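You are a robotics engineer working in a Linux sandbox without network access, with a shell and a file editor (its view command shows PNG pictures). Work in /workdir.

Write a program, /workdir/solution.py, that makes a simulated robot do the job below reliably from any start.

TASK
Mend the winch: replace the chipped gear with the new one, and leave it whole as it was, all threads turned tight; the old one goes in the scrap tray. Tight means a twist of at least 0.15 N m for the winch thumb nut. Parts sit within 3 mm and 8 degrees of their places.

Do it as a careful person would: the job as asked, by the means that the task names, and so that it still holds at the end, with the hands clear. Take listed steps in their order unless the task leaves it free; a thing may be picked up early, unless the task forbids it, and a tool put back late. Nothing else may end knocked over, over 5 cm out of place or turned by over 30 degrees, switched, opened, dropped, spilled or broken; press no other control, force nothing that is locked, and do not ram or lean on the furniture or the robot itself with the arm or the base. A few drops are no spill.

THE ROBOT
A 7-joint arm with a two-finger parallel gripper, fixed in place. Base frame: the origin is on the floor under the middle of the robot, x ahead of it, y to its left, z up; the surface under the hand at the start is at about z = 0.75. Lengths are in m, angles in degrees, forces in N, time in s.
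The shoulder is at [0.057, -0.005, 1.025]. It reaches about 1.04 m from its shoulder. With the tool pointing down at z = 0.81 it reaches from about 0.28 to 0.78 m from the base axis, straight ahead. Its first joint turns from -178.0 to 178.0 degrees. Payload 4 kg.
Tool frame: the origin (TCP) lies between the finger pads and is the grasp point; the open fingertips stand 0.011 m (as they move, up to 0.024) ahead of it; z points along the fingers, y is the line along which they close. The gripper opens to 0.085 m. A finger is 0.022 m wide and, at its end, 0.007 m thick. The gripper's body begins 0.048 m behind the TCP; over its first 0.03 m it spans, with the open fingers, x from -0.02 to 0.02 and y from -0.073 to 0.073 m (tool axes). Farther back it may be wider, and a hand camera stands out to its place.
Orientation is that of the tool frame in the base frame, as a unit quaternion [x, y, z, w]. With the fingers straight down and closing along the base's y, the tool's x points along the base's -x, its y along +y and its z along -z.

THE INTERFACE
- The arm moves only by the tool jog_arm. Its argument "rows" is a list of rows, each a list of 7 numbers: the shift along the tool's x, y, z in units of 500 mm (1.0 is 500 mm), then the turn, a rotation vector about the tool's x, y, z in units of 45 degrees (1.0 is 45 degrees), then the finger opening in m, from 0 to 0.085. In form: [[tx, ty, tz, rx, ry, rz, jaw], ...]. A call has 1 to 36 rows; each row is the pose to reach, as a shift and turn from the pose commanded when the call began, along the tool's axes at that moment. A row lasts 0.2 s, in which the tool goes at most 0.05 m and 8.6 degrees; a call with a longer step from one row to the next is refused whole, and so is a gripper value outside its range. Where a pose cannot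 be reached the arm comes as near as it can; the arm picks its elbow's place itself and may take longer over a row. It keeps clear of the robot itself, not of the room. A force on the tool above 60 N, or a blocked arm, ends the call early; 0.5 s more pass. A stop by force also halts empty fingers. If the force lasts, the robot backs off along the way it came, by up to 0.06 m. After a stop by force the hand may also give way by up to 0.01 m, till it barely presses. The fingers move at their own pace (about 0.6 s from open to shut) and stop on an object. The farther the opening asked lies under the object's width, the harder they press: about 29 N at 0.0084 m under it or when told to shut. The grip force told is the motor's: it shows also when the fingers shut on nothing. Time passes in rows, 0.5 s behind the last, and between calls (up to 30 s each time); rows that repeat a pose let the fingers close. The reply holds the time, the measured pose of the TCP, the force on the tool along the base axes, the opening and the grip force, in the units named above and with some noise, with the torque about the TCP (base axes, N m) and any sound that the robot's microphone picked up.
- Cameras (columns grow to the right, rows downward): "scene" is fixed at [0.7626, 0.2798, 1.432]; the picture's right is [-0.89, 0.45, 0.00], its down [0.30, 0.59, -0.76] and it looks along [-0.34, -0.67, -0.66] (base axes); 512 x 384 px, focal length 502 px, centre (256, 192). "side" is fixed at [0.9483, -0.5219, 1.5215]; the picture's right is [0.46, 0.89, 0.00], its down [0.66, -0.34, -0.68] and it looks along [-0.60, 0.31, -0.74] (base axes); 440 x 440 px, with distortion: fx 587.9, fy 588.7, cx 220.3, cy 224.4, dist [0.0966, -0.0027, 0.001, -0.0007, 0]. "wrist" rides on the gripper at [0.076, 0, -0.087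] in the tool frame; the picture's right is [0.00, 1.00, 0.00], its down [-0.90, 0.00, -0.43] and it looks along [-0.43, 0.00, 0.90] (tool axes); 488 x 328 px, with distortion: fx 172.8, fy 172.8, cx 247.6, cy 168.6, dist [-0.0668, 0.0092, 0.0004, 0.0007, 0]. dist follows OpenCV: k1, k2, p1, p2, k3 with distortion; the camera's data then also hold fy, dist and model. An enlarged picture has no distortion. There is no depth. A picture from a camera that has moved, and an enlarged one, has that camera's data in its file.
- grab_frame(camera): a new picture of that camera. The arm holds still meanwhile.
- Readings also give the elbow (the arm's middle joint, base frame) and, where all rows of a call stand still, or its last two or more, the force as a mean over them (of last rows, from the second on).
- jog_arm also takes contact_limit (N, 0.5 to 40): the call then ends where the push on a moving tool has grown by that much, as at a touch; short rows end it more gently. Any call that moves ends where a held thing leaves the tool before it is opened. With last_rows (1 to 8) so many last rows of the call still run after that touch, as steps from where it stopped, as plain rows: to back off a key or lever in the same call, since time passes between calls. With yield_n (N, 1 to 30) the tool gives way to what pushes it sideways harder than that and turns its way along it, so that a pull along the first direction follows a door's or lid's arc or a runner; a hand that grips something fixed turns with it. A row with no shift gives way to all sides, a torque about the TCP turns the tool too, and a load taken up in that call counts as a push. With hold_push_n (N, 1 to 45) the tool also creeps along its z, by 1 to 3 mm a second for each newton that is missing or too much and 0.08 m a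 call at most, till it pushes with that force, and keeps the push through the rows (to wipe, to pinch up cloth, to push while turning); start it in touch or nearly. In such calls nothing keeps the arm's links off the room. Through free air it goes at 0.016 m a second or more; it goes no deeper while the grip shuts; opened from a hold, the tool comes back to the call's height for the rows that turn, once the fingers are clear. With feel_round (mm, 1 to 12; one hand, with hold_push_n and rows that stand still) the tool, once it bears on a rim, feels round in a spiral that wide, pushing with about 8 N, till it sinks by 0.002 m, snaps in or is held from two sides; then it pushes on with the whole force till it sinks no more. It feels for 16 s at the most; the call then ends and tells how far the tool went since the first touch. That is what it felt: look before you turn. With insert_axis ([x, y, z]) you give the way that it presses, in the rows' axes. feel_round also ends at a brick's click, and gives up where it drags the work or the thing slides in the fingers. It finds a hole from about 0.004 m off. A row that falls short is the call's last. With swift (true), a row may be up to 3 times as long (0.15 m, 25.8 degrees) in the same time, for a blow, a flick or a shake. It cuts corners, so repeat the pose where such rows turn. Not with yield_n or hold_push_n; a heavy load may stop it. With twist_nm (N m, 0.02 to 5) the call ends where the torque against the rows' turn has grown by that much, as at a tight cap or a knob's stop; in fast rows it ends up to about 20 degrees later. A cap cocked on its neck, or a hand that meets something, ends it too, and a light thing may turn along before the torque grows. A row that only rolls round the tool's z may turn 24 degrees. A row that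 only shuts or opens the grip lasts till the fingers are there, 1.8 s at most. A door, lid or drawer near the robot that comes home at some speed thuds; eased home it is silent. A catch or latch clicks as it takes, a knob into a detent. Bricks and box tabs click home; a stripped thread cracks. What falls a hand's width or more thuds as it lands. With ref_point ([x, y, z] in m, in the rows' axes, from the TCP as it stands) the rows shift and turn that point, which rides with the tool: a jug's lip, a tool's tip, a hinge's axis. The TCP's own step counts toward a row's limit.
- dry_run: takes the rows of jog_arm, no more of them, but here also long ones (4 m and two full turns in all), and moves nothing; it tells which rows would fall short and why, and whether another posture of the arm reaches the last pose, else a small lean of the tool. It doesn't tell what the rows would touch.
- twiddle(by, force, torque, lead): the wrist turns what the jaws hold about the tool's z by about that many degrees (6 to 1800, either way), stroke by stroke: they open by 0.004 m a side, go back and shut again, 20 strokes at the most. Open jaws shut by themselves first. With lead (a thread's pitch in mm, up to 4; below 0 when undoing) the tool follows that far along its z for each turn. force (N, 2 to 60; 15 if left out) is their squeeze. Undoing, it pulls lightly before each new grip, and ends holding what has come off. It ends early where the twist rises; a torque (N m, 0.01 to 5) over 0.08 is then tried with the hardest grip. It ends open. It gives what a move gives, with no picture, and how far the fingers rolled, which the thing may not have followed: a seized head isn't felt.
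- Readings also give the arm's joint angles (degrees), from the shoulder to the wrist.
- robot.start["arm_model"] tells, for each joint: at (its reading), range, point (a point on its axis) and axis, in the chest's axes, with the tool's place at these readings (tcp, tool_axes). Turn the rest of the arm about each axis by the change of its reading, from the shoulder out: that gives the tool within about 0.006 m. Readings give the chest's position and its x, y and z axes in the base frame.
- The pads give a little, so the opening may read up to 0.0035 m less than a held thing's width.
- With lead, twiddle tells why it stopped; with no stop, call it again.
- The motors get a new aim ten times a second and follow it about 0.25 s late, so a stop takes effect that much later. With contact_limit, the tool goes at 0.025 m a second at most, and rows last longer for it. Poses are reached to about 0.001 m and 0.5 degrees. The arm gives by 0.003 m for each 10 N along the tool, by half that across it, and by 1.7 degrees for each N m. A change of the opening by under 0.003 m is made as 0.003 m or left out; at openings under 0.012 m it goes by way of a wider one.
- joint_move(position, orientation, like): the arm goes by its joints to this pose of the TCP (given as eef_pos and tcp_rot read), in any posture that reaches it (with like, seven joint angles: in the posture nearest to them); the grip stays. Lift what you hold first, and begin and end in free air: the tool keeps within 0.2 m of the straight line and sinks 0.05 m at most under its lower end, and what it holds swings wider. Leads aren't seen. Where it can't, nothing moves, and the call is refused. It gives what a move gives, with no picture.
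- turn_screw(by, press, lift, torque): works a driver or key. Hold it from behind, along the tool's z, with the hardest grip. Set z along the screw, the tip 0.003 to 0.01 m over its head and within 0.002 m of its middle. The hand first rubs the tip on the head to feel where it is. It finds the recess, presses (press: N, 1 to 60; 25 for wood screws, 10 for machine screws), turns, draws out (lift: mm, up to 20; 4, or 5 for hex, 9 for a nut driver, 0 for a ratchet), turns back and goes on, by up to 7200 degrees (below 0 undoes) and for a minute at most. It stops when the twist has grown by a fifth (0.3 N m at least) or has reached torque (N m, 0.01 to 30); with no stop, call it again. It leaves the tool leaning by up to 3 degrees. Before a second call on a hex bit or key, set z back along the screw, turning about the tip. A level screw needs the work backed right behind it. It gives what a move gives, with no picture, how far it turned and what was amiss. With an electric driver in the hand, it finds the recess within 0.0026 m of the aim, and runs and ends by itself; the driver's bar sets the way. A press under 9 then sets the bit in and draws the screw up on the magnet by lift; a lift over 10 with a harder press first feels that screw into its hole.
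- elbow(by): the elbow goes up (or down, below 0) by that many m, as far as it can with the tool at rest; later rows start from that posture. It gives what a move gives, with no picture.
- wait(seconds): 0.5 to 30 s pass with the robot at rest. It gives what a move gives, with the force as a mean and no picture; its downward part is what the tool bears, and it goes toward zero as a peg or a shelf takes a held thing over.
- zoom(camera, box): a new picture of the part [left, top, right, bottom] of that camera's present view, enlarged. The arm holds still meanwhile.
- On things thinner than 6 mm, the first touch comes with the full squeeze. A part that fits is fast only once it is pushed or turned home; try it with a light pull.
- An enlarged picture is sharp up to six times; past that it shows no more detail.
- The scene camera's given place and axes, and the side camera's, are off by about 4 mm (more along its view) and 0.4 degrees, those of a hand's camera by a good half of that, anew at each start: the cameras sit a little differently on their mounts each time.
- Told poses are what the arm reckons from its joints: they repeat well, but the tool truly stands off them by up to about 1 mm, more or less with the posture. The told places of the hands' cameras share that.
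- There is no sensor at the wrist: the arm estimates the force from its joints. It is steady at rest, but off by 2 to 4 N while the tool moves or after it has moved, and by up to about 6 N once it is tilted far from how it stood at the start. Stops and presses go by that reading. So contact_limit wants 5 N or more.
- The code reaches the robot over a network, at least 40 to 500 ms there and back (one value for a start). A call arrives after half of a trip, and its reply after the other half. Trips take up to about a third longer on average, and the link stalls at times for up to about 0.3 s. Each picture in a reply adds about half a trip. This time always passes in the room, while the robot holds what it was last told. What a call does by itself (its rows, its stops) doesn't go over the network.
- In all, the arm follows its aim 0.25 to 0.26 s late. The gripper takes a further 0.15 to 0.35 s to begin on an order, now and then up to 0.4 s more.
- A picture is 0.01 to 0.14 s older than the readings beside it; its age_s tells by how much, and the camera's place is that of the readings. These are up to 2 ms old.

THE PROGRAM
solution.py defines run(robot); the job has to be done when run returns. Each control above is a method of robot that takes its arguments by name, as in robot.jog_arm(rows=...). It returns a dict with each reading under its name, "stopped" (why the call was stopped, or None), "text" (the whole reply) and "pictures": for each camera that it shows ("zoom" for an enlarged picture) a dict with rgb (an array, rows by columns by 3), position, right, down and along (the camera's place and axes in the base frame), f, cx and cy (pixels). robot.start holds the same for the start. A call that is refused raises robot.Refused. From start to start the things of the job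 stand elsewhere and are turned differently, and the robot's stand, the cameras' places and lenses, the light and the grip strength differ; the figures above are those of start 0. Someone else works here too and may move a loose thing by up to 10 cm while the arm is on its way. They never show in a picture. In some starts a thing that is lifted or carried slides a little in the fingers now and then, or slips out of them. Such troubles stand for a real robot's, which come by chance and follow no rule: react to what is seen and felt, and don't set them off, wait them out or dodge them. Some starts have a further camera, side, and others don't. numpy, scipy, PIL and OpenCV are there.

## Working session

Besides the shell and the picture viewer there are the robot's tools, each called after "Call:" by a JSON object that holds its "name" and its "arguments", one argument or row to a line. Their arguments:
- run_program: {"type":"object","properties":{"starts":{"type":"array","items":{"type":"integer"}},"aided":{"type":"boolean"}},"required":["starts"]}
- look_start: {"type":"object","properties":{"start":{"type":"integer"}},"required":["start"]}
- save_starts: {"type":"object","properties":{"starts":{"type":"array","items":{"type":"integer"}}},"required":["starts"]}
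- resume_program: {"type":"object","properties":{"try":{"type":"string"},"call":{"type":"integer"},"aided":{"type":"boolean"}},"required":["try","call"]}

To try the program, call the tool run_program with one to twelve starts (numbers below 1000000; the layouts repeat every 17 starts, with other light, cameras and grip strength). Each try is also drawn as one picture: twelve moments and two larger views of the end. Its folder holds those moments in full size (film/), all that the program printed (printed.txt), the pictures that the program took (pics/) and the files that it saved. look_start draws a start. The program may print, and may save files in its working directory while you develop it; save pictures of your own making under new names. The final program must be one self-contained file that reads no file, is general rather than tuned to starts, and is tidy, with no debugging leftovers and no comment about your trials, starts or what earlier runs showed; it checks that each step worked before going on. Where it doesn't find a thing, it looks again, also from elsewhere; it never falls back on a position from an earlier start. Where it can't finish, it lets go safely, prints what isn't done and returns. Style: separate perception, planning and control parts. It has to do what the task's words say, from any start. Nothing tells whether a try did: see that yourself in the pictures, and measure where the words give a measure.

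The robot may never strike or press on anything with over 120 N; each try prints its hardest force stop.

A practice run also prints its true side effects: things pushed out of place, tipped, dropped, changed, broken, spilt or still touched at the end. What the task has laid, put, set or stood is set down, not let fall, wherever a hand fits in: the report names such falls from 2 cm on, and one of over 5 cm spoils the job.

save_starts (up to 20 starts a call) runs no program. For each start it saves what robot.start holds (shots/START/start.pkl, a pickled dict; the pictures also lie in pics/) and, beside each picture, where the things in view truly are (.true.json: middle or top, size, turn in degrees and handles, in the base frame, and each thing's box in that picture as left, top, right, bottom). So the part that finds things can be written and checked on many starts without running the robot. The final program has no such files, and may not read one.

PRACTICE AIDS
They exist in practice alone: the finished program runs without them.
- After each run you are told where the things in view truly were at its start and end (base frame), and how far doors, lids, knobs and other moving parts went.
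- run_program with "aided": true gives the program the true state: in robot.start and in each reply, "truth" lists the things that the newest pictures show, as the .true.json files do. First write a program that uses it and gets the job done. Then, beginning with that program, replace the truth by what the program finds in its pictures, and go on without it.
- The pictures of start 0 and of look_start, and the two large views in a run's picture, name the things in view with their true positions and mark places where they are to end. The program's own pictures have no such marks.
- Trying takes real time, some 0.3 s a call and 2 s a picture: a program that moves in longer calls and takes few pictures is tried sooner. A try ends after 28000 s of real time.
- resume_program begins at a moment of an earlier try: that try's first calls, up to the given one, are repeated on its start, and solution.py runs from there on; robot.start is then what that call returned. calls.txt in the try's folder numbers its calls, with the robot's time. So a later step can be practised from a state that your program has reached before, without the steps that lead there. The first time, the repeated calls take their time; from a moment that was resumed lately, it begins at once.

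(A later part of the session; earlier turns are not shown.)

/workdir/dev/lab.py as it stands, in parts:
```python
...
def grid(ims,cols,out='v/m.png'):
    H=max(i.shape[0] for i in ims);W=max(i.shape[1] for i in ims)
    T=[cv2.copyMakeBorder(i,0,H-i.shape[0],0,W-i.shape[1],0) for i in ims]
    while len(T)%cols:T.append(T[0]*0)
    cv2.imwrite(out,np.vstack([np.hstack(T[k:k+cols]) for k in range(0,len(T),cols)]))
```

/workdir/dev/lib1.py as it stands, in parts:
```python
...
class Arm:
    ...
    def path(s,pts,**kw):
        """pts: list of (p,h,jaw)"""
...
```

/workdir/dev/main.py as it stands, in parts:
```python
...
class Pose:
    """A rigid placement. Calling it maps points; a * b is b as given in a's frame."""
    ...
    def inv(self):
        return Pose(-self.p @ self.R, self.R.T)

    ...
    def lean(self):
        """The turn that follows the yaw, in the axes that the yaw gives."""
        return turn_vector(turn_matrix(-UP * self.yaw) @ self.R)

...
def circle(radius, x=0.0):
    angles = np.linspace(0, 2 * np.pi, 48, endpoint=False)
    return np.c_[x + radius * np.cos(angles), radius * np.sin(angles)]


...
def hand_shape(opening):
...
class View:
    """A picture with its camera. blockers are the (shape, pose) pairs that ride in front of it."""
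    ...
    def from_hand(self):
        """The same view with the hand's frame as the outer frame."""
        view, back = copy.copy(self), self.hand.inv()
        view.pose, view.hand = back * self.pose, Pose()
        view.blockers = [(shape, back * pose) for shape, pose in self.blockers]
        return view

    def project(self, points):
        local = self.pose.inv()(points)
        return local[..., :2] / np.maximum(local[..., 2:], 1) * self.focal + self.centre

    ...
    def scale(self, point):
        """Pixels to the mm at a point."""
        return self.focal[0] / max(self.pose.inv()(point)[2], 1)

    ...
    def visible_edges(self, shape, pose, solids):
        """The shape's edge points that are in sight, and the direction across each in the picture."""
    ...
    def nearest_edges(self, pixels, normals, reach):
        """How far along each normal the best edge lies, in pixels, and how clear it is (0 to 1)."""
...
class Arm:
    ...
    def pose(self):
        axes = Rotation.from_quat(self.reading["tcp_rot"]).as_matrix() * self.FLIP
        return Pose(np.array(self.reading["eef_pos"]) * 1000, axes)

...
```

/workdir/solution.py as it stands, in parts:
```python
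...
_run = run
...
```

```bash
cd /workdir; cat > dev/rp.py <<'E'
"""replay a logged run with its own program; collects calls of perception functions"""
import pickle,sys,io,contextlib,numpy as np,cv2,types
def load(run):
    L=[]
    with open(f'/workdir/runs/{run}/log.pkl','rb') as f:
        while True:
            try: L.append(pickle.load(f))
            except EOFError: break
    return L
class Mock:
    class Refused(Exception): pass
    def __init__(s,L): s.L=L; s.start=L[0][2]; s.n=0
    def __getattr__(s,name):
        def call(**kw):
            s.n+=1
            if s.n>=len(s.L): raise StopIteration
            assert s.L[s.n][0]==name,(s.n,name,s.L[s.n][0])
            return s.L[s.n][2]
        return call
def collect(run,names):
    L=load(run); m=types.ModuleType('old'); exec(open(f'/workdir/runs/{run}/solution.py').read(),m.__dict__)
    r=Mock(L); out=[]
    for n in names:
        def mk(n,f):
            def g(*a,**k):
                res=f(*a,**k); out.append((r.n,n,a,k,res)); return res
            return g
        m.__dict__[n]=mk(n,m.__dict__[n])
    with contextlib.redirect_stdout(io.StringIO()):
        try: m._run(r)
        except StopIteration: pass
    return m,L,out
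def overlay(view,shape,pose,solids=(),z=2):
    P,N=view.visible_edges(shape,pose,solids); u=view.project(P)
    off,cl=view.nearest_edges(u,N,max(0.5*view.scale(pose.p),1.5))
    im=cv2.resize(view.rgb[...,::-1],None,fx=z,fy=z,interpolation=cv2.INTER_CUBIC)
    for p,o,c in zip(u,off,cl): cv2.circle(im,tuple(np.round(((p+0.5)*z-0.5)*16).astype(int)),10,(255,255,0) if c>0.2 and abs(o)<1 else (255,0,255),-1,shift=4,lineType=cv2.LINE_AA)
    return im
E
cat > dev/extract.py <<'E'
"""stores perception cases of a run in plain form: dev/cases/RUN.pkl"""
import sys,os; sys.path.insert(0,'/workdir/dev')
from rp import *
os.makedirs('/workdir/dev/cases',exist_ok=True)
for run in sys.argv[1:]:
    m,L,out=collect(run,['pinpoint','measure_grip'])
    names={id(v):k for k,v in m.__dict__.items() if isinstance(v,m.Shape)}
    P=lambda p:(p.p,p.R)
    cases=[]
    for n,fn,a,k,res in out:
        v=a[0]
        if id(a[1]) not in names or names[id(a[1])]=='WHOLE_WINCH': continue
        idx=max(i for i in range(n+1) if L[i][0]=='zoom' and np.array_equal(L[i][2]['pictures']['zoom']['rgb'],v.rgb))
        op=[L[i][2]['opening'] for i in range(idx) if 'opening' in L[i][2]][-1]*1000
        cases.append(dict(n=idx,fn=fn,shape=names[id(a[1])],guess=P(a[2]),pic=L[idx][2]['pictures']['zoom'],truth=L[idx][2].get('truth'),corr=P(v.told.inv()*v.pose),hand=P(v.hand),opening=op,
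            held=[(names[id(s)],P(p)) for s,p in v.blockers[1:]],solids=[(names[id(s)],P(p)) for s,p in (a[3] if len(a)>3 else [])],rest=a[4:],res=(P(res[0]),res[1])))
    pickle.dump(cases,open(f'/workdir/dev/cases/{run}.pkl','wb')); print(run,len(cases))
E
cat > dev/cs.py <<'E'
import sys,pickle; sys.path.insert(0,'/workdir/dev')
import main; from main import *; from rp import overlay,load; from lab import *
np.set_printoptions(precision=2,suppress=True,linewidth=170)
def cases(run):
    out=[]
    for c in pickle.load(open(f'/workdir/dev/cases/{run}.pkl','rb')):
        v=View(c['pic'],Pose(*c['corr'])); v.hand=Pose(*c['hand'])
        v.blockers=[(hand_shape(round(c['opening'])),v.hand)]+[(getattr(main,s),Pose(*p)) for s,p in c['held']]
        c.update(view=v,S=getattr(main,c['shape']),guess=Pose(*c['guess']),solids=[(getattr(main,s),Pose(*p)) for s,p in c['solids']],pose=Pose(*c['res'][0]))
        out.append(c)
    return out
E
time python3 dev/extract.py 016_start3 016_start14 2>&1 | grep -v -i -e warn -e "ret ="; python3 - <<'E'
import sys; sys.path.insert(0,'dev')
from cs import *
ims=[]
C=[c for c in cases('016_start3') if c['fn']=='measure_grip']
for c in C[:10]: print(c['n'],c['shape'],c['pose'].p,c['view'].focal)
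for k in (0,2,5,8): 
    c=C[k]; ims.append(overlay(c['view'].from_hand(),c['S'],c['pose']))
grid(ims,2)
E
```

```text
  return _methods._mean(a, axis=axis, dtype=dtype,
016_start3 47
016_start14 59
61 NUT [  0.78   0.52 -27.12] [885.2 885.2]
101 NUT [  0.35   0.55 -28.1 ] [885.2 885.2]
118 BAR [ -0.46   0.37 -24.71] [225.3 225.3]
135 DRUM [ -0.82   0.32 -44.33] [631.1 631.1]
152 GEAR [ -0.11   0.31 -44.55] [692.8 692.8]
170 GEAR [  0.51   0.33 -43.69] [689.9 689.9]
181 GEAR [  0.41   0.36 -43.7 ] [684.3 684.3]
200 DRUM [ -1.34   0.4  -44.31] [633.8 633.8]
220 BAR [  0.23   0.54 -22.47] [226. 226.]
231 BAR [  0.2    0.54 -22.16] [219.1 219.1]
real	1m6.308s
user	1m4.731s
sys	0m1.325s
```

View /workdir/v/m.png

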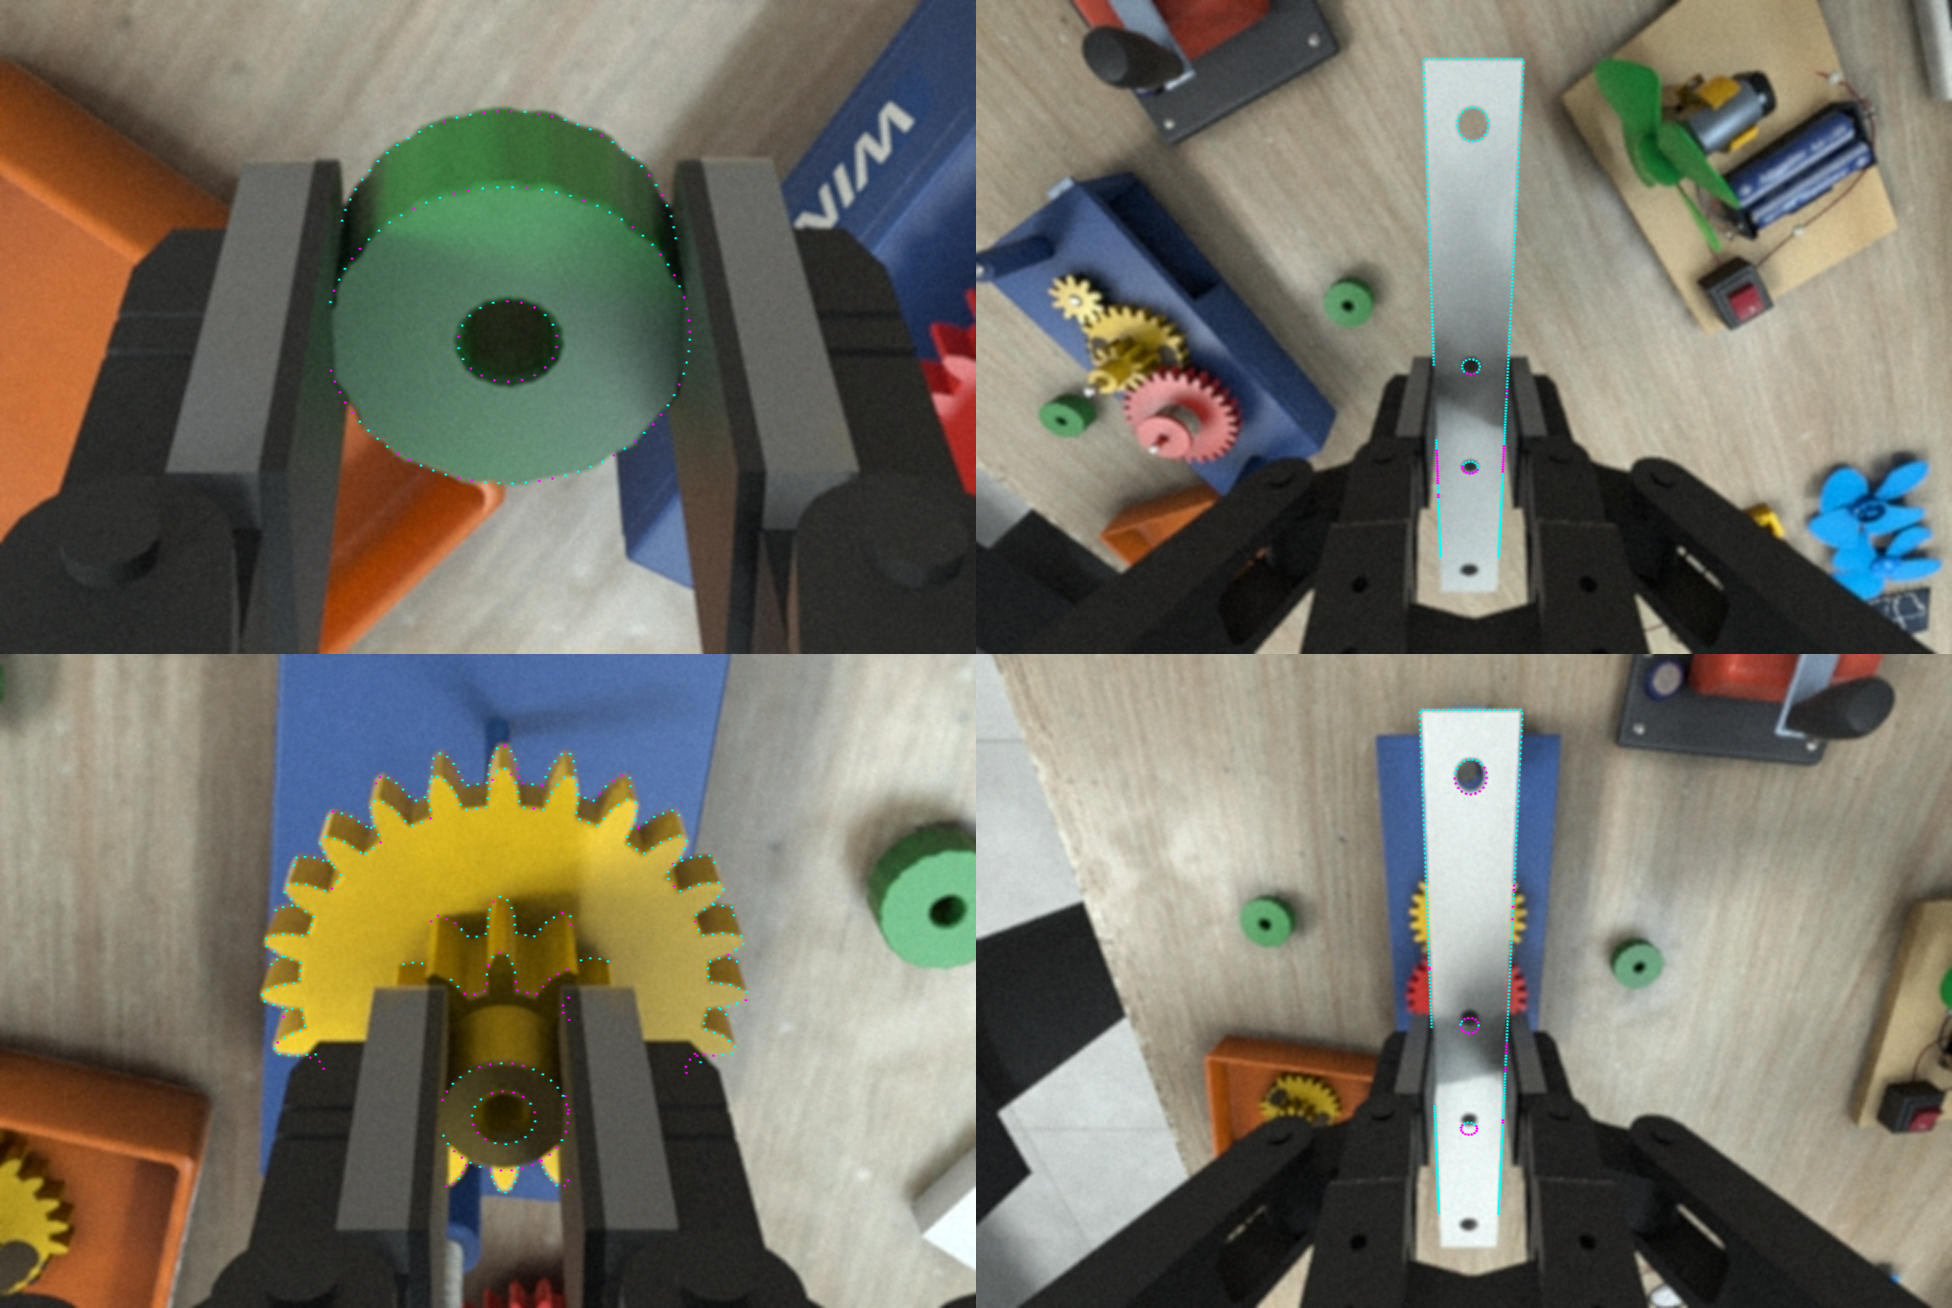

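```bash
cd /workdir; cat > dev/calls.py <<'E'
import sys; sys.path.insert(0,'/workdir/dev')
from rp import *
from scipy.spatial.transform import Rotation as R
np.set_printoptions(precision=2,suppress=True,linewidth=200)
L=load(sys.argv[1]); a,b=int(sys.argv[2]),int(sys.argv[3])
for i in range(a,min(b+1,len(L))):
    n,k,r=L[i]
    if 'eef_pos' in r:
        M=R.from_quat(r['tcp_rot']).as_matrix()*[1,-1,-1]; yaw=np.degrees(np.arctan2(M[1,0],M[0,0])); lean=(R.from_euler('z',-yaw,degrees=True)*R.from_matrix(M)).as_rotvec(degrees=True)
        row=np.array(k['rows'][-1])*[500,-500,-500,45,-45,-45,1000] if 'rows' in k else k
        print(i,'t%.0f'%r['time'],len(k.get('rows',[])),row,{x:y for x,y in k.items() if x!='rows'} or '','->',np.array(r['eef_pos'])*1000,'%.1f'%yaw,lean[:2],'F',r['force'],'o%.1f'%(r['opening']*1000),(r['stopped'] or '')[:40])
    else:
        names=sys.argv[4:]
        print(i,n,[(t['name'],t['centre'],t['yaw'],t['tilt']) for t in r.get('truth',[]) if 'centre' in t and any(x in t['name'] for x in names)])
E
python3 dev/calls.py 016_start3 166 188 new; grep -n "" runs/016_start14/calls.txt | sed -n '195,200p' | cut -c1-150;  python3 dev/calls.py 016_start14 203 262 new
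```

```text
166 t414 1 [0. 0. 0. 0. 0. 0. 0.]  -> [ 346.6 -444.2  794.3] 0.6 [ 0.34 -0.12] F [-1.1, -1.0, -1.3] o12.0 
167 t416 5 [  0.24   0.7  116.15   0.     0.     0.     0.  ]  -> [ 347.1 -443.8  910.9] 0.6 [ 0.34 -0.12] F [-1.5, -1.3, -0.9] o12.0 
168 t419 5 [-144.07 -100.31    0.29   -0.34    0.13    5.54    0.  ]  -> [ 205.5 -546.   911.1] 6.2 [-0.09  0.46] F [-0.7, -0.8, -2.0] o12.0 
169 zoom [('new gear', [0.206, -0.545, 0.881], -136.0, 1)]
170 zoom [('new gear', [0.206, -0.545, 0.881], -136.0, 1)]
171 t423 3 [ -1.92  -0.33 -33.44   0.46  -1.28   0.85   0.  ]  -> [ 203.2 -546.4  877.2] 7.1 [ 0.39 -1.06] F [-0.2, -0.4, 0.0] o12.0 
172 t424 1 [-0.01 -0.29 -7.53 -0.03  0.23 -0.07  0.  ]  -> [ 202.5 -546.7  869.8] 7.1 [ 0.39 -1.06] F [0.1, -0.7, -0.3] o12.0 
173 t426 1 [ 0.86 -0.02 -0.14 -0.03  0.23 -0.07  0.  ]  -> [ 203.6 -547.   870. ] 7.2 [ 0.09 -0.35] F [0.1, -0.8, -0.3] o12.0 
174 t426 1 [-0.19  0.41 -0.33  0.27 -0.47 -0.19  0.  ]  -> [ 203.5 -546.9  869.1] 6.6 [ 0.4  -1.06] F [-0.1, -0.9, -0.1] o12.0 
175 t428 22 [ -0.9   -0.   -43.02  -0.02   0.24   0.39   0.  ] {'contact_limit': 7.0} -> [ 202.9 -546.4  865.5] 6.6 [ 0.51 -1.06] F [-0.3, -0.1, -0.5] o12.0 stopped in row 6: the force on the tool 
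176 t430 20 [ -0.3   -0.62 -39.42  -0.14   0.24   0.39   0.  ] {'contact_limit': 7.0} -> [ 203.  -546.5  865.8] 6.6 [ 0.4  -1.06] F [-0.4, -0.1, -0.2] o12.0 stopped in row 4: the force on the tool 
177 t431 1 [ 0.07  0.03  3.87 -0.    0.   -0.    0.  ] {'contact_limit': 16} -> [ 203.9 -546.6  869.3] 6.6 [ 0.4  -1.06] F [-0.1, -1.1, -1.0] o12.0 
178 t433 2 [ 0.75  0.28 40.48 -0.   -0.   -0.    0.  ]  -> [ 203.1 -546.6  909.3] 6.6 [ 0.4  -1.06] F [-0.6, -1.0, -0.9] o12.0 
179 t434 1 [ 0.26 -0.04  0.38 -0.02  0.24  0.39  0.  ]  -> [ 203.2 -546.5  909.8] 7.1 [ 0.65 -0.61] F [-0.4, -0.8, -0.8] o12.0 
180 zoom [('new gear', [0.204, -0.546, 0.88], -135.0, 1)]
181 zoom [('new gear', [0.204, -0.546, 0.88], -135.0, 1)]
182 t438 3 [ -0.17  -0.62 -31.98  -0.33  -0.55   0.33   0.  ]  -> [ 203.7 -546.8  878.7] 7.6 [ 0.27 -1.05] F [-1.3, -1.6, -1.1] o12.0 
183 t440 1 [-0.45  0.06 -8.88  0.04 -0.11 -0.13  0.  ]  -> [ 202.9 -546.7  870. ] 7.6 [ 0.24 -1.62] F [-1.2, -1.2, -0.7] o12.0 
184 t440 1 [ 0.49 -0.1  -0.2   0.07  0.46 -0.13  0.  ]  -> [ 204.2 -547.4  869.8] 7.6 [ 0.38 -1.17] F [-1.3, -1.5, -0.8] o12.0 
185 t442 1 [-0.7   0.77  0.02 -0.07  0.01 -0.13  0.  ]  -> [ 203.  -546.8  869.4] 7.1 [ 0.27 -1.17] F [-1.5, -1.6, -1.3] o12.0 
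186 t447 22 [ -0.47  -0.19 -43.19   0.05   0.     0.33   0.  ] {'contact_limit': 7.0} -> [ 203.  -546.3  830.5] 7.6 [ 0.27 -1.05] F [-1.5, -0.3, 0.0] o12.0 stopped in row 22: the force on the tool
187 t448 1 [ 0.   0.   0.   0.   0.   0.  25.8]  -> [ 203.1 -546.2  830.5] 7.6 [ 0.27 -1.05] F [-1.3, -0.7, -0.6] o25.6 
188 t450 3 [ 1.1   0.29 59.8  -0.    0.   -0.   25.8 ]  -> [ 203.6 -545.8  890.7] 7.6 [ 0.27 -1.05] F [-1.1, -0.9, -0.1] o25.6 
195:195 430.6 s jog_arm
196:196 431.8 s jog_arm
197:197 433.1 s jog_arm
198:198 434.7 s jog_arm
199:199 436.8 s jog_arm
200:200 436.9 s zoom
203 t443 12 [ 19.56  20.65   0.18   0.61  -0.21 -89.71  85.  ]  -> [ 201.4 -477.9  959.7] -119.9 [ 0.2  -0.11] F [-2.3, 0.9, 0.4] o84.8 
204 zoom [('new gear', [0.384, -0.457, 0.764], 7.0, 0)]
205 t446 12 [ 20.64  20.56  -0.2   -0.25  -0.07 -90.08  85.  ]  -> [ 208.9 -506.1  959. ] 150.0 [-0.11 -0.03] F [-1.1, 1.4, 0.7] o84.8 
206 zoom [('new gear', [0.384, -0.457, 0.764], 7.0, 0)]
207 t453 18 [  6.57  -3.97 -46.07   0.08  -0.17 140.02  85.  ]  -> [ 205.4 -499.3  913.4] -69.6 [-0.13  0.19] F [-0.9, -0.3, 0.2] o84.8 
208 t455 9 [ -3.83  -0.66 -23.51  -0.    -0.24  69.65  85.  ]  -> [ 203.2 -496.1  890. ] -0.2 [-0.34  0.11] F [-1.4, 0.0, 0.6] o84.8 
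209 zoom [('new gear', [0.384, -0.457, 0.764], 7.0, 0)]
210 t457 5 [182.47  39.29   0.51   0.34  -0.11   0.25  25.8 ]  -> [ 385.6 -457.6  890.4] -0.1 [0.11 0.  ] F [-0.7, 0.1, 1.0] o26.4 
211 zoom [('new gear', [0.384, -0.457, 0.764], 7.0, 0)]
212 t462 19 [ -1.42  -0.5  -93.29  -0.11   0.     0.13  25.8 ] {'contact_limit': 9} -> [ 384.9 -457.5  797. ] -0.0 [ 0.11 -0.23] F [-1.7, -0.4, 3.0] o26.4 
213 t462 1 [-0.74 -0.42 -2.88 -0.11  0.23  0.02 25.8 ]  -> [ 383.8 -458.5  793.9] -0.0 [ 0.11 -0.23] F [-0.9, 1.0, 2.1] o26.4 
214 t463 1 [ 0.38  0.59  0.21 -0.11  0.23  0.02 25.8 ]  -> [ 384.2 -458.2  794.3] -0.0 [-0.23  0.23] F [-0.7, 0.6, 1.5] o26.4 
215 t464 1 [-0.02  0.29 -0.19  0.23 -0.23  0.02 25.8 ]  -> [ 384.2 -458.2  794.3] -0.0 [-0.23  0.23] F [-0.6, 0.7, 1.5] o26.4 
216 t465 1 [0. 0. 0. 0. 0. 0. 0.]  -> [ 384.1 -457.6  794.3] -0.0 [ 0.11 -0.23] F [-0.7, 0.1, 1.2] o12.0 
217 t467 5 [  0.46   0.23 116.11  -0.    -0.    -0.     0.  ]  -> [ 384.5 -456.9  909.9] -0.0 [ 0.11 -0.23] F [-1.4, 1.1, 0.0] o12.0 
218 t468 5 [-181.02  -38.97    1.2    -0.1     0.24    6.41    0.  ]  -> [ 203.8 -496.7  911.4] 6.7 [0.12 0.11] F [1.2, 0.5, 0.5] o12.0 
219 zoom [('new gear', [0.204, -0.496, 0.881], 14.0, 0)]
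220 zoom [('new gear', [0.204, -0.497, 0.881], 14.0, 0)]
221 t471 3 [ -1.25   0.22 -33.2   -0.12  -1.18   0.03   0.  ]  -> [ 203.  -497.1  878. ] 6.4 [-0.04 -0.69] F [-0.7, 1.6, 0.8] o12.0 
222 t472 1 [-0.56  0.6  -7.79  0.05 -0.38  0.26  0.  ]  -> [ 202.1 -496.4  870.8] 6.9 [-0.2  -1.37] F [-0.3, 0.1, 1.0] o12.0 
223 t472 1 [ 0.33 -0.2  -0.6   0.2   0.3  -0.2   0.  ]  -> [ 202.2 -496.5  869.7] 6.9 [ 0.27 -1.16] F [-1.1, -0.7, 1.8] o12.0 
224 t473 1 [ 0.27 -0.09  0.5  -0.28  0.09 -0.2   0.  ]  -> [ 202.8 -497.1  870.8] 6.4 [-0.03 -0.57] F [-0.7, 0.7, 0.2] o12.0 
225 t475 23 [ -0.71   0.6  -44.19   0.04  -0.5    0.26   0.  ] {'contact_limit': 7.0} -> [ 202.6 -496.1  866.6] 6.4 [-0.04 -0.69] F [0.3, 0.7, 2.3] o12.0 stopped in row 5: the force on the tool 
226 t476 20 [ -0.66  -0.42 -39.99   0.05  -0.38   0.26   0.  ] {'contact_limit': 7.0} -> [ 202.4 -495.9  866.4] 6.4 [-0.39 -0.9 ] F [-0.5, 0.0, 0.6] o12.0 stopped in row 4: the force on the tool 
227 t477 1 [ 0.06 -0.03  3.8  -0.   -0.   -0.    0.  ] {'contact_limit': 16} -> [ 203.  -496.3  870.2] 6.5 [-0.4 -0.9] F [-0.8, 0.6, -1.0] o12.0 
228 t478 2 [ 0.63 -0.28 40.04 -0.    0.    0.    0.  ]  -> [ 202.6 -497.2  911. ] 6.4 [-0.18 -1.14] F [0.5, 0.3, 2.1] o12.0 
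229 t478 1 [-0.08  0.65 -0.95  0.19  0.07  0.26  0.  ]  -> [ 202.3 -496.2  908.7] 6.9 [ 0.05 -1.15] F [-0.6, -0.7, 1.9] o12.0 
230 zoom [('new gear', [0.203, -0.496, 0.879], 15.0, 1)]
231 zoom [('new gear', [0.203, -0.496, 0.879], 15.0, 1)]
232 t481 3 [ -0.24   0.06 -30.36  -0.8    0.12  -1.01   0.  ]  -> [ 203.1 -495.5  878.2] 6.0 [-0.63 -1.  ] F [-2.0, -0.5, 1.2] o12.0 
233 t482 1 [-0.63 -0.44 -7.86 -0.11 -0.04 -0.1   0.  ]  -> [ 202.6 -496.1  870.5] 6.0 [-0.63 -1.  ] F [-1.8, -0.4, 1.6] o12.0 
234 t483 22 [ -0.7    0.5  -43.75  -0.11  -0.04  -0.1    0.  ] {'contact_limit': 7.0} -> [ 202.9 -496.   866.2] 6.0 [-0.51 -1.01] F [-2.4, -0.3, 2.6] o12.0 stopped in row 5: the force on the tool 
235 t485 20 [ -0.94   0.31 -39.45  -0.22  -0.03  -0.1    0.  ] {'contact_limit': 7.0} -> [ 202.8 -496.1  866.4] 5.5 [-0.83 -0.65] F [-2.0, -0.3, 3.6] o12.0 stopped in row 4: the force on the tool 
236 t486 1 [ 0.04 -0.06  3.94 -0.    0.    0.    0.  ] {'contact_limit': 16} -> [ 202.6 -496.8  870.3] 5.5 [-0.95 -0.64] F [-1.2, 0.9, 0.5] o12.0 
237 t486 2 [ 0.45 -0.66 39.92 -0.    0.   -0.    0.  ]  -> [ 202.8 -496.6  910.4] 5.5 [-0.83 -0.65] F [-0.1, 0.2, -0.2] o12.0 
238 t487 1 [-0.09  0.55 -0.37  0.11 -0.4   0.35  0.  ]  -> [ 202.8 -496.6  910.1] 6.0 [-0.99 -1.32] F [-1.3, 1.4, -0.1] o12.0 
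239 zoom [('new gear', [0.204, -0.497, 0.88], 14.0, 1)]
240 zoom [('new gear', [0.204, -0.497, 0.88], 14.0, 1)]
241 t490 3 [ -0.96   1.14 -31.93   0.01   0.49  -0.22   0.  ]  -> [ 201.7 -495.6  877.3] 6.0 [-0.83 -0.53] F [0.4, -0.2, 1.0] o12.0 
242 t491 1 [ 0.71 -0.41 -7.17 -0.15 -0.31 -0.22  0.  ]  -> [ 203.4 -496.6  870.6] 5.5 [-0.87 -1.33] F [-0.4, 1.2, 0.7] o12.0 
243 t492 1 [-0.83  0.66 -0.43 -0.1   0.49  0.24  0.  ]  -> [ 202.2 -495.8  870.2] 5.6 [-1.18 -0.74] F [0.2, 0.5, 1.0] o12.0 
244 t492 1 [ 0.3  -0.26 -0.07  0.21 -0.1   0.12  0.  ]  -> [ 202.2 -495.9  870.2] 6.1 [-0.83 -0.53] F [-0.5, 1.5, 0.6] o12.0 
245 t494 22 [ -0.1    0.47 -43.66  -0.15  -0.3   -0.34   0.  ] {'contact_limit': 7.0} -> [ 203.1 -495.4  865.9] 6.0 [-0.83 -0.53] F [-0.1, 1.0, 0.2] o12.0 stopped in row 5: the force on the tool 
246 t498 20 [ -1.01   0.   -39.36  -0.15  -0.31  -0.22   0.  ] {'contact_limit': 7.0} -> [ 202.8 -495.1  830.4] 6.0 [-0.74 -0.99] F [0.6, 1.7, 2.9] o12.0 stopped in row 20: the force on the tool
247 t500 1 [ 0.   0.   0.   0.   0.   0.  25.8]  -> [ 201.4 -496.3  830. ] 5.7 [-1.09 -1.21] F [0.3, 0.3, 0.5] o25.6 
248 t501 3 [ 1.26 -1.14 59.88 -0.   -0.    0.   25.8 ]  -> [ 201.8 -496.5  890.7] 5.7 [-1.09 -1.21] F [-0.1, 1.4, 0.4] o25.6 
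249 zoom [('new gear', [0.204, -0.495, 0.8], 16.0, 0)]
250 t502 3 [ -22.87 -114.73   -2.5     1.03    1.26   -6.     37.8 ]  -> [ 190.7 -612.7  888.5] -0.1 [0.34 0.23] F [-1.4, 1.9, 1.4] o37.6 
251 zoom [('new gear', [0.204, -0.495, 0.8], 16.0, 0)]
252 t507 19 [ -0.06  -2.   -91.88  -0.34  -0.23  -0.16  37.8 ] {'contact_limit': 9} -> [ 190.1 -614.6  797.3] -0.6 [-0.34 -0.  ] F [-1.0, 0.0, 3.4] o37.6 
253 t508 1 [ 0.16  0.47 -3.69  0.34  0.    0.3  37.8 ]  -> [ 190.5 -614.3  794. ] -0.1 [-0.34 -0.  ] F [-0.5, -0.4, 2.3] o37.6 
254 t509 1 [-0.23  0.15 -0.39  0.34  0.   -0.16 37.8 ]  -> [ 191.2 -613.9  793.8] -0.1 [ 0.46 -0.11] F [-1.0, 0.7, 0.2] o37.6 
255 t510 1 [-0.93 -0.26 -0.19 -0.46  0.11 -0.16 37.8 ]  -> [ 189.6 -614.8  793.2] -0.6 [-0.23 -0.  ] F [-0.8, 0.6, 1.0] o37.6 
256 t511 1 [0. 0. 0. 0. 0. 0. 0.]  -> [ 189.6 -614.9  793.4] -0.6 [-0.34 -0.  ] F [-1.0, 0.3, 1.4] o23.7 
257 t513 5 [  0.    -0.7  116.03   0.     0.    -0.     0.  ]  -> [ 189.6 -614.8  909.4] -0.5 [-0.12  0.11] F [-0.1, 0.2, 0.5] o23.7 
258 t514 4 [-23.64 118.87   0.19   0.11  -0.12   6.27   0.  ]  -> [ 166.6 -495.6  909.4] 5.7 [-0.12 -0.11] F [-1.4, -0.6, -0.8] o23.7 
259 zoom [('new gear', [0.204, -0.495, 0.8], 16.0, 0)]
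260 zoom [('new gear', [0.204, -0.495, 0.8], 16.0, 0)]
261 t517 3 [ -1.29  -0.54 -31.19  -0.32  -0.1    0.36   0.  ]  -> [ 165.2 -496.2  877.7] 6.3 [-0.37 -0.44] F [0.1, -1.9, 0.5] o23.7 
262 t518 1 [ 0.16 -0.1  -7.49 -0.07  0.23 -0.22  0.  ]  -> [ 165.7 -497.2  870.3] 5.8 [-0.33  0.25] F [-0.6, 0.4, 1.0] o23.7 
```

```bash
cd /workdir; python3 - <<'E'
import sys; sys.path.insert(0,'dev')
from rp import *
np.set_printoptions(precision=2,suppress=True,linewidth=200)
L=load('016_start14')
for i in list(range(211,248))+list(range(251,258)):
    n,k,r=L[i]
    if 'eef_pos' in r: print(i,np.array(k['rows'][-1])*[500,-500,-500,45,-45,-45,1000],r['joint angles'],np.array(r['eef_pos'])*1000,r['tcp_rot'])
    else: p=r['pictures']['zoom']; print(i,p['position'],p['right'],p['along'])
print(L[216][2]['text'])
E
```

```text
211 [ 0.46 -0.46  0.98] [ 0. -1. -0.] [-0.43  0.   -0.9 ]
212 [ -1.42  -0.5  -93.29  -0.11   0.     0.13  25.8 ] [-75.5, 56.0, -40.5, 79.0, 38.6, 59.1, 27.7] [ 384.9 -457.5  797. ] [1.0, 0.0, 0.002, -0.001]
213 [-0.74 -0.42 -2.88 -0.11  0.23  0.02 25.8 ] [-75.5, 56.2, -40.3, 79.1, 38.7, 58.8, 27.7] [ 383.8 -458.5  793.9] [1.0, 0.0, 0.002, -0.001]
214 [ 0.38  0.59  0.21 -0.11  0.23  0.02 25.8 ] [-75.1, 56.0, -40.0, 79.1, 38.9, 58.9, 27.3] [ 384.2 -458.2  794.3] [1.0, 0.0, -0.002, 0.002]
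215 [-0.02  0.29 -0.19  0.23 -0.23  0.02 25.8 ] [-75.1, 56.0, -40.0, 79.1, 38.9, 58.9, 27.3] [ 384.2 -458.2  794.3] [1.0, 0.0, -0.002, 0.002]
216 [0. 0. 0. 0. 0. 0. 0.] [-75.5, 56.1, -40.3, 79.2, 38.6, 58.7, 27.6] [ 384.1 -457.6  794.3] [1.0, 0.0, 0.002, -0.001]
217 [  0.46   0.23 116.11  -0.    -0.    -0.     0.  ] [-76.6, 48.0, -44.9, 72.2, 33.1, 72.6, 32.0] [ 384.5 -456.9  909.9] [1.0, 0.0, 0.002, -0.001]
218 [-181.02  -38.97    1.2    -0.1     0.24    6.41    0.  ] [-100.1, 43.9, -48.1, 82.2, 33.6, 69.0, 54.4] [ 203.8 -496.7  911.4] [0.998, 0.058, -0.001, -0.001]
219 [ 0.28 -0.49  1.  ] [ 0.11 -0.99 -0.  ] [-0.43 -0.05 -0.9 ]
220 [ 0.28 -0.49  1.  ] [ 0.11 -0.99 -0.  ] [-0.43 -0.05 -0.9 ]
221 [ -1.25   0.22 -33.2   -0.12  -1.18   0.03   0.  ] [-100.6, 46.4, -47.6, 85.0, 35.7, 64.3, 52.8] [ 203.  -497.1  878. ] [0.998, 0.056, 0.006, 0.0]
222 [-0.56  0.6  -7.79  0.05 -0.38  0.26  0.  ] [-101.3, 46.8, -47.7, 86.1, 35.9, 62.7, 53.3] [ 202.1 -496.4  870.8] [0.998, 0.06, 0.012, 0.001]
223 [ 0.33 -0.2  -0.6   0.2   0.3  -0.2   0.  ] [-100.9, 47.1, -47.5, 85.6, 35.9, 63.4, 53.3] [ 202.2 -496.5  869.7] [0.998, 0.06, 0.01, -0.003]
224 [ 0.27 -0.09  0.5  -0.28  0.09 -0.2   0.  ] [-100.4, 46.9, -47.1, 85.6, 36.0, 63.3, 52.6] [ 202.8 -497.1  870.8] [0.998, 0.056, 0.005, 0.0]
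225 [ -0.71   0.6  -44.19   0.04  -0.5    0.26   0.  ] [-100.3, 47.1, -46.8, 86.0, 36.1, 62.7, 52.4] [ 202.6 -496.1  866.6] [0.998, 0.056, 0.006, 0.0]
226 [ -0.66  -0.42 -39.99   0.05  -0.38   0.26   0.  ] [-100.6, 46.8, -46.8, 86.6, 36.1, 61.9, 52.4] [ 202.4 -495.9  866.4] [0.998, 0.056, 0.008, 0.003]
227 [ 0.06 -0.03  3.8  -0.   -0.   -0.    0.  ] [-100.6, 46.5, -46.9, 86.3, 35.9, 62.3, 52.6] [ 203.  -496.3  870.2] [0.998, 0.057, 0.008, 0.003]
228 [ 0.63 -0.28 40.04 -0.    0.    0.    0.  ] [-101.2, 43.8, -48.4, 82.8, 32.9, 67.8, 55.1] [ 202.6 -497.2  911. ] [0.998, 0.056, 0.01, 0.001]
229 [-0.08  0.65 -0.95  0.19  0.07  0.26  0.  ] [-101.3, 44.0, -48.4, 82.9, 33.0, 67.7, 55.5] [ 202.3 -496.2  908.7] [0.998, 0.06, 0.01, -0.001]
230 [ 0.28 -0.49  1.  ] [ 0.12 -0.99  0.  ] [-0.41 -0.05 -0.91]
231 [ 0.28 -0.49  1.  ] [ 0.12 -0.99  0.  ] [-0.41 -0.05 -0.91]
232 [ -0.24   0.06 -30.36  -0.8    0.12  -1.01   0.  ] [-100.4, 45.4, -46.4, 86.2, 34.6, 62.6, 53.0] [ 203.1 -495.5  878.2] [0.999, 0.052, 0.009, 0.005]
233 [-0.63 -0.44 -7.86 -0.11 -0.04 -0.1   0.  ] [-100.2, 46.0, -45.9, 86.6, 35.1, 61.7, 52.7] [ 202.6 -496.1  870.5] [0.999, 0.052, 0.009, 0.005]
234 [ -0.7    0.5  -43.75  -0.11  -0.04  -0.1    0.  ] [-100.4, 46.5, -46.3, 86.8, 35.7, 61.4, 52.2] [ 202.9 -496.   866.2] [0.999, 0.052, 0.009, 0.004]
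235 [ -0.94   0.31 -39.45  -0.22  -0.03  -0.1    0.  ] [-100.0, 46.2, -45.8, 87.1, 35.9, 61.1, 51.4] [ 202.8 -496.1  866.4] [0.999, 0.048, 0.006, 0.007]
236 [ 0.04 -0.06  3.94 -0.    0.    0.    0.  ] [-100.1, 45.9, -46.0, 86.7, 35.6, 61.6, 51.7] [ 202.6 -496.8  870.3] [0.999, 0.048, 0.006, 0.008]
237 [ 0.45 -0.66 39.92 -0.    0.   -0.    0.  ] [-100.6, 43.0, -47.4, 83.6, 32.8, 66.7, 54.0] [ 202.8 -496.6  910.4] [0.999, 0.048, 0.006, 0.007]
238 [-0.09  0.55 -0.37  0.11 -0.4   0.35  0.  ] [-101.3, 43.1, -47.8, 84.0, 32.6, 66.1, 54.8] [ 202.8 -496.6  910.1] [0.999, 0.052, 0.012, 0.008]
239 [ 0.28 -0.49  1.  ] [ 0.11 -0.99  0.02] [-0.41 -0.06 -0.91]
240 [ 0.28 -0.49  1.  ] [ 0.11 -0.99  0.02] [-0.41 -0.06 -0.91]
241 [ -0.96   1.14 -31.93   0.01   0.49  -0.22   0.  ] [-100.0, 45.1, -45.5, 86.4, 34.5, 62.3, 53.1] [ 201.7 -495.6  877.3] [0.999, 0.052, 0.005, 0.007]
242 [ 0.71 -0.41 -7.17 -0.15 -0.31 -0.22  0.  ] [-100.2, 45.6, -45.3, 86.9, 34.5, 60.9, 52.7] [ 203.4 -496.6  870.6] [0.999, 0.048, 0.012, 0.007]
243 [-0.83  0.66 -0.43 -0.1   0.49  0.24  0.  ] [-100.0, 45.3, -45.1, 87.4, 34.8, 60.6, 52.3] [ 202.2 -495.8  870.2] [0.999, 0.049, 0.007, 0.01]
244 [ 0.3  -0.26 -0.07  0.21 -0.1   0.12  0.  ] [-99.7, 45.6, -45.1, 86.8, 34.8, 61.4, 52.8] [ 202.2 -495.9  870.2] [0.999, 0.053, 0.005, 0.007]
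245 [ -0.1    0.47 -43.66  -0.15  -0.3   -0.34   0.  ] [-100.0, 46.3, -45.9, 87.1, 36.0, 61.2, 51.8] [ 203.1 -495.4  865.9] [0.999, 0.052, 0.005, 0.007]
246 [ -1.01   0.   -39.36  -0.15  -0.31  -0.22   0.  ] [-99.3, 48.8, -43.7, 89.3, 37.6, 56.4, 50.5] [ 202.8 -495.1  830.4] [0.999, 0.052, 0.009, 0.006]
247 [ 0.   0.   0.   0.   0.   0.  25.8] [-99.7, 48.7, -43.7, 89.6, 37.8, 55.7, 50.5] [ 201.4 -496.3  830. ] [0.999, 0.05, 0.011, 0.009]
251 [ 0.27 -0.61  0.98] [-0. -1. -0.] [-0.44  0.   -0.9 ]
252 [ -0.06  -2.   -91.88  -0.34  -0.23  -0.16  37.8 ] [-94.2, 62.8, -40.0, 61.0, 38.3, 67.8, 56.2] [ 190.1 -614.6  797.3] [1.0, -0.005, 0.0, 0.003]
253 [ 0.16  0.47 -3.69  0.34  0.    0.3  37.8 ] [-94.3, 63.1, -40.0, 61.2, 38.5, 67.5, 56.5] [ 190.5 -614.3  794. ] [1.0, -0.001, 0.0, 0.003]
254 [-0.23  0.15 -0.39  0.34  0.   -0.16 37.8 ] [-94.1, 63.5, -40.1, 60.2, 38.1, 68.5, 57.1] [ 191.2 -613.9  793.8] [1.0, -0.001, 0.001, -0.004]
255 [-0.93 -0.26 -0.19 -0.46  0.11 -0.16 37.8 ] [-94.2, 63.0, -39.8, 61.2, 38.3, 67.4, 56.2] [ 189.6 -614.8  793.2] [1.0, -0.005, 0.0, 0.002]
256 [0. 0. 0. 0. 0. 0. 0.] [-94.3, 63.0, -39.8, 61.2, 38.3, 67.4, 56.2] [ 189.6 -614.9  793.4] [1.0, -0.005, 0.0, 0.003]
257 [  0.    -0.7  116.03   0.     0.    -0.     0.  ] [-93.1, 55.8, -41.0, 52.8, 33.5, 80.9, 60.5] [ 189.6 -614.8  909.4] [1.0, -0.004, -0.001, 0.001]
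time: 465.2
eef_pos: [0.3841, -0.4576, 0.7943]
tcp_rot: [1.0, 0.0, 0.002, -0.001]
force: [-0.7, 0.1, 1.2]
mean force: [-0.67, 0.25, 1.01]
torque: [-0.12, -0.13, 0.02]
opening: 0.012
grasp_force: 31.7
joint angles: [-75.5, 56.1, -40.3, 79.2, 38.6, 58.7, 27.6]
elbow: [0.14, -0.3369, 1.2629]
joints allow a turn about the tool's z of: [270.0, -160.0]
chest position: [0.0001, 0.0003, 1.0248]
chest axes: [[1.0, 0.0, 0.0], [0.0, 1.0, 0.0], [0.0, 0.0, 1.0]]
```

```bash
cd /workdir; cat > solution.py <<'E'
import numpy as np
from scipy.spatial.transform import Rotation as R
def run(robot):
    np.set_printoptions(precision=2,suppress=True,linewidth=200)
    def jog(tag,v,n=1,jaw=0.04,**kw):
        r=robot.jog_arm(rows=[[*(np.array(v[:3])/500),*(np.array(v[3:])/45),jaw]]*n,**kw)
        M=R.from_quat(r['tcp_rot'])
        d=M0.inv().apply(np.array(r['eef_pos'])-p0)*1000; a=(M0.inv()*M).as_rotvec(degrees=True)
        tot[:]+=v
        print(tag,'cmd',tot,'got',d,a,'err',d-tot[:3],a-tot[3:],'%.1f'%r['time']); return r
    M0=R.from_quat(robot.start['tcp_rot']); p0=np.array(robot.start['eef_pos']); tot=np.zeros(6)
    r=jog('0',[0,0,40,0,0,0],3); M0=R.from_quat(r['tcp_rot']); p0=np.array(r['eef_pos']); tot=np.zeros(6)
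    for i in range(2): jog('zero',[0]*6)
    for i in range(12): jog('x',[0.2,0,0,0,0,0])
    for i in range(6): jog('-x',[-0.2,0,0,0,0,0])
    for i in range(2): jog('zero',[0]*6,3)
    for i in range(10): jog('yaw',[0,0,0,0,0,0.1])
    for i in range(10): jog('pitch',[0,0,0,0,0.1,0])
    for i in range(8): jog('y3',[0,0.2,0,0,0,0],3)
    for i in range(8): jog('z',[0,0,2,0,0,0])
    for i in range(3): jog('jaw',[0]*6,1,0.05+0.01*i)
    for i in range(8): jog('zx',[0.2,0,3,0,0,0])
    for i in range(6): jog('zc',[0,0,3,0,0,0],contact_limit=8)
    for i in range(6): jog('ref',[0.2,0,0,0,0,0],yield_n=20)
E
```

```text
(no output)
```

Call:
{"name": "run_program", "arguments": {
  "starts": [14],
  "aided": true
}}

```text
start 14: the program ran to its end; ended at 68 s after 82 calls; force stops 0; side effects: none; picture: runs/017_start14/film.png
truly, at the start (base frame, m): new gear middle [0.345, -0.391, 0.764], turned 5.0 degrees; drum gear middle [0.168, -0.495, 0.8], turned 180.0 degrees; bridge bar middle [0.192, -0.495, 0.821], turned 180.0 degrees; winch thumb nut middle [0.264, -0.495, 0.833], turned 180.0 degrees; winch thumb nut middle [0.12, -0.495, 0.833], turned 180.0 degrees; chipped gear middle [0.204, -0.495, 0.8], turned 180.0 degrees; scrap tray top [0.051, -0.409, 0.754], turned -147.0 degrees; scrap tray middle [0.051, -0.409, 0.762], turned -147.0 degrees; dynamo crank middle [0.286, -0.607, 0.818], turned to 0.0 degrees (shut 0.0, open 360.0)
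truly, at the end (base frame, m): new gear middle [0.345, -0.391, 0.764], turned 5.0 degrees; drum gear middle [0.168, -0.495, 0.8], turned 180.0 degrees; bridge bar middle [0.192, -0.495, 0.821], turned 180.0 degrees; winch thumb nut middle [0.264, -0.495, 0.833], turned 180.0 degrees; winch thumb nut middle [0.12, -0.495, 0.833], turned 180.0 degrees; chipped gear middle [0.204, -0.495, 0.8], turned 180.0 degrees; scrap tray top [0.051, -0.409, 0.754], turned -147.0 degrees; scrap tray middle [0.051, -0.409, 0.762], turned -147.0 degrees; dynamo crank middle [0.286, -0.607, 0.818], turned to 0.0 degrees (shut 0.0, open 360.0); hand dynamo middle [0.32, -0.61, 0.773], turned 175.0 degrees; red motor lead middle [-0.109, -0.651, 0.751]; black motor lead middle [-0.115, -0.651, 0.751]; propeller middle [0.171, -0.739, 0.81], turned -172.0 degrees; large pulley middle [-0.145, -0.665, 0.751], turned 167.0 degrees
truly, parts that move: dynamo crank turns from 0 (shut) to 360 (open) degrees: 0 at the start, 0 to 0 on the way, 0 at the end
0.2  -0.11 -0.69] [ 0.34 -0.2   0.03] 53.8
zx cmd [ 1.6  1.6 22.   0.   1.   1. ] got [ 1.5   1.37 21.51] [0.34 0.8  1.03] err [-0.1  -0.23 -0.49] [ 0.34 -0.2   0.03] 54.5
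zx cmd [ 1.8  1.6 25.   0.   1.   1. ] got [ 2.5   1.55 24.21] [0.34 0.8  1.15] err [ 0.7  -0.05 -0.79] [ 0.34 -0.2   0.15] 55.3
zx cmd [ 2.   1.6 28.   0.   1.   1. ] got [ 2.3   1.34 27.41] [0.34 0.8  1.15] err [ 0.3  -0.26 -0.59] [ 0.34 -0.2   0.15] 56.0
zx cmd [ 2.2  1.6 31.   0.   1.   1. ] got [ 2.7   1.22 30.41] [0.34 0.8  1.03] err [ 0.5  -0.38 -0.59] [ 0.34 -0.2   0.03] 56.8
zx cmd [ 2.4  1.6 34.   0.   1.   1. ] got [ 2.6   1.3  33.11] [0.34 0.8  1.15] err [ 0.2  -0.3  -0.89] [ 0.34 -0.2   0.15] 57.5
zx cmd [ 2.6  1.6 37.   0.   1.   1. ] got [ 3.5   0.78 36.21] [0.34 0.8  1.15] err [ 0.9  -0.82 -0.79] [ 0.34 -0.2   0.15] 58.3
zx cmd [ 2.8  1.6 40.   0.   1.   1. ] got [ 3.5   0.56 39.2 ] [0.34 0.8  1.15] err [ 0.7  -1.04 -0.8 ] [ 0.34 -0.2   0.15] 59.1
zc cmd [ 2.8  1.6 43.   0.   1.   1. ] got [ 4.1   1.34 43.11] [0.34 0.8  1.15] err [ 1.3  -0.26  0.11] [ 0.34 -0.2   0.15] 59.8
zc cmd [ 2.8  1.6 46.   0.   1.   1. ] got [ 4.1   1.13 45.21] [0.34 0.8  1.15] err [ 1.3  -0.47 -0.79] [ 0.34 -0.2   0.15] 60.6
zc cmd [ 2.8  1.6 49.   0.   1.   1. ] got [ 4.1   1.21 48.91] [0.34 0.91 1.15] err [ 1.3  -0.39 -0.09] [ 0.34 -0.09  0.15] 61.3
zc cmd [ 2.8  1.6 52.   0.   1.   1. ] got [ 4.3   0.99 51.21] [0.34 0.8  1.15] err [ 1.5  -0.61 -0.79] [ 0.34 -0.2   0.15] 62.1
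zc cmd [ 2.8  1.6 55.   0.   1.   1. ] got [ 4.3   0.47 54.9 ] [0.34 0.8  1.15] err [ 1.5  -1.13 -0.1 ] [ 0.34 -0.2   0.15] 62.8
zc cmd [ 2.8  1.6 58.   0.   1.   1. ] got [ 4.2   0.76 57.31] [0.34 0.8  1.15] err [ 1.4  -0.84 -0.69] [ 0.34 -0.2   0.15] 63.6
ref cmd [ 3.   1.6 58.   0.   1.   1. ] got [ 4.2   0.76 57.41] [0.34 0.8  1.03] err [ 1.2  -0.84 -0.59] [ 0.34 -0.2   0.03] 64.3
ref cmd [ 3.2  1.6 58.   0.   1.   1. ] got [ 4.2   0.76 57.41] [0.34 0.8  1.15] err [ 1.   -0.84 -0.59] [ 0.34 -0.2   0.15] 65.1
ref cmd [ 3.4  1.6 58.   0.   1.   1. ] got [ 4.2   0.76 57.41] [0.34 0.8  1.15] err [ 0.8  -0.84 -0.59] [ 0.34 -0.2   0.15] 65.8
ref cmd [ 3.6  1.6 58.   0.   1.   1. ] got [ 4.8   1.56 57.31] [0.34 0.8  1.15] err [ 1.2  -0.04 -0.69] [ 0.34 -0.2   0.15] 66.6
ref cmd [ 3.8  1.6 58.   0.   1.   1. ] got [ 4.7   1.46 57.11] [0.34 0.8  1.15] err [ 0.9  -0.14 -0.89] [ 0.34 -0.2   0.15] 67.4
ref cmd [ 4.   1.6 58.   0.   1.   1. ] got [ 4.7   1.46 57.21] [0.34 0.8  1.15] err [ 0.7  -0.14 -0.79] [ 0.34 -0.2   0.15] 68.1
```

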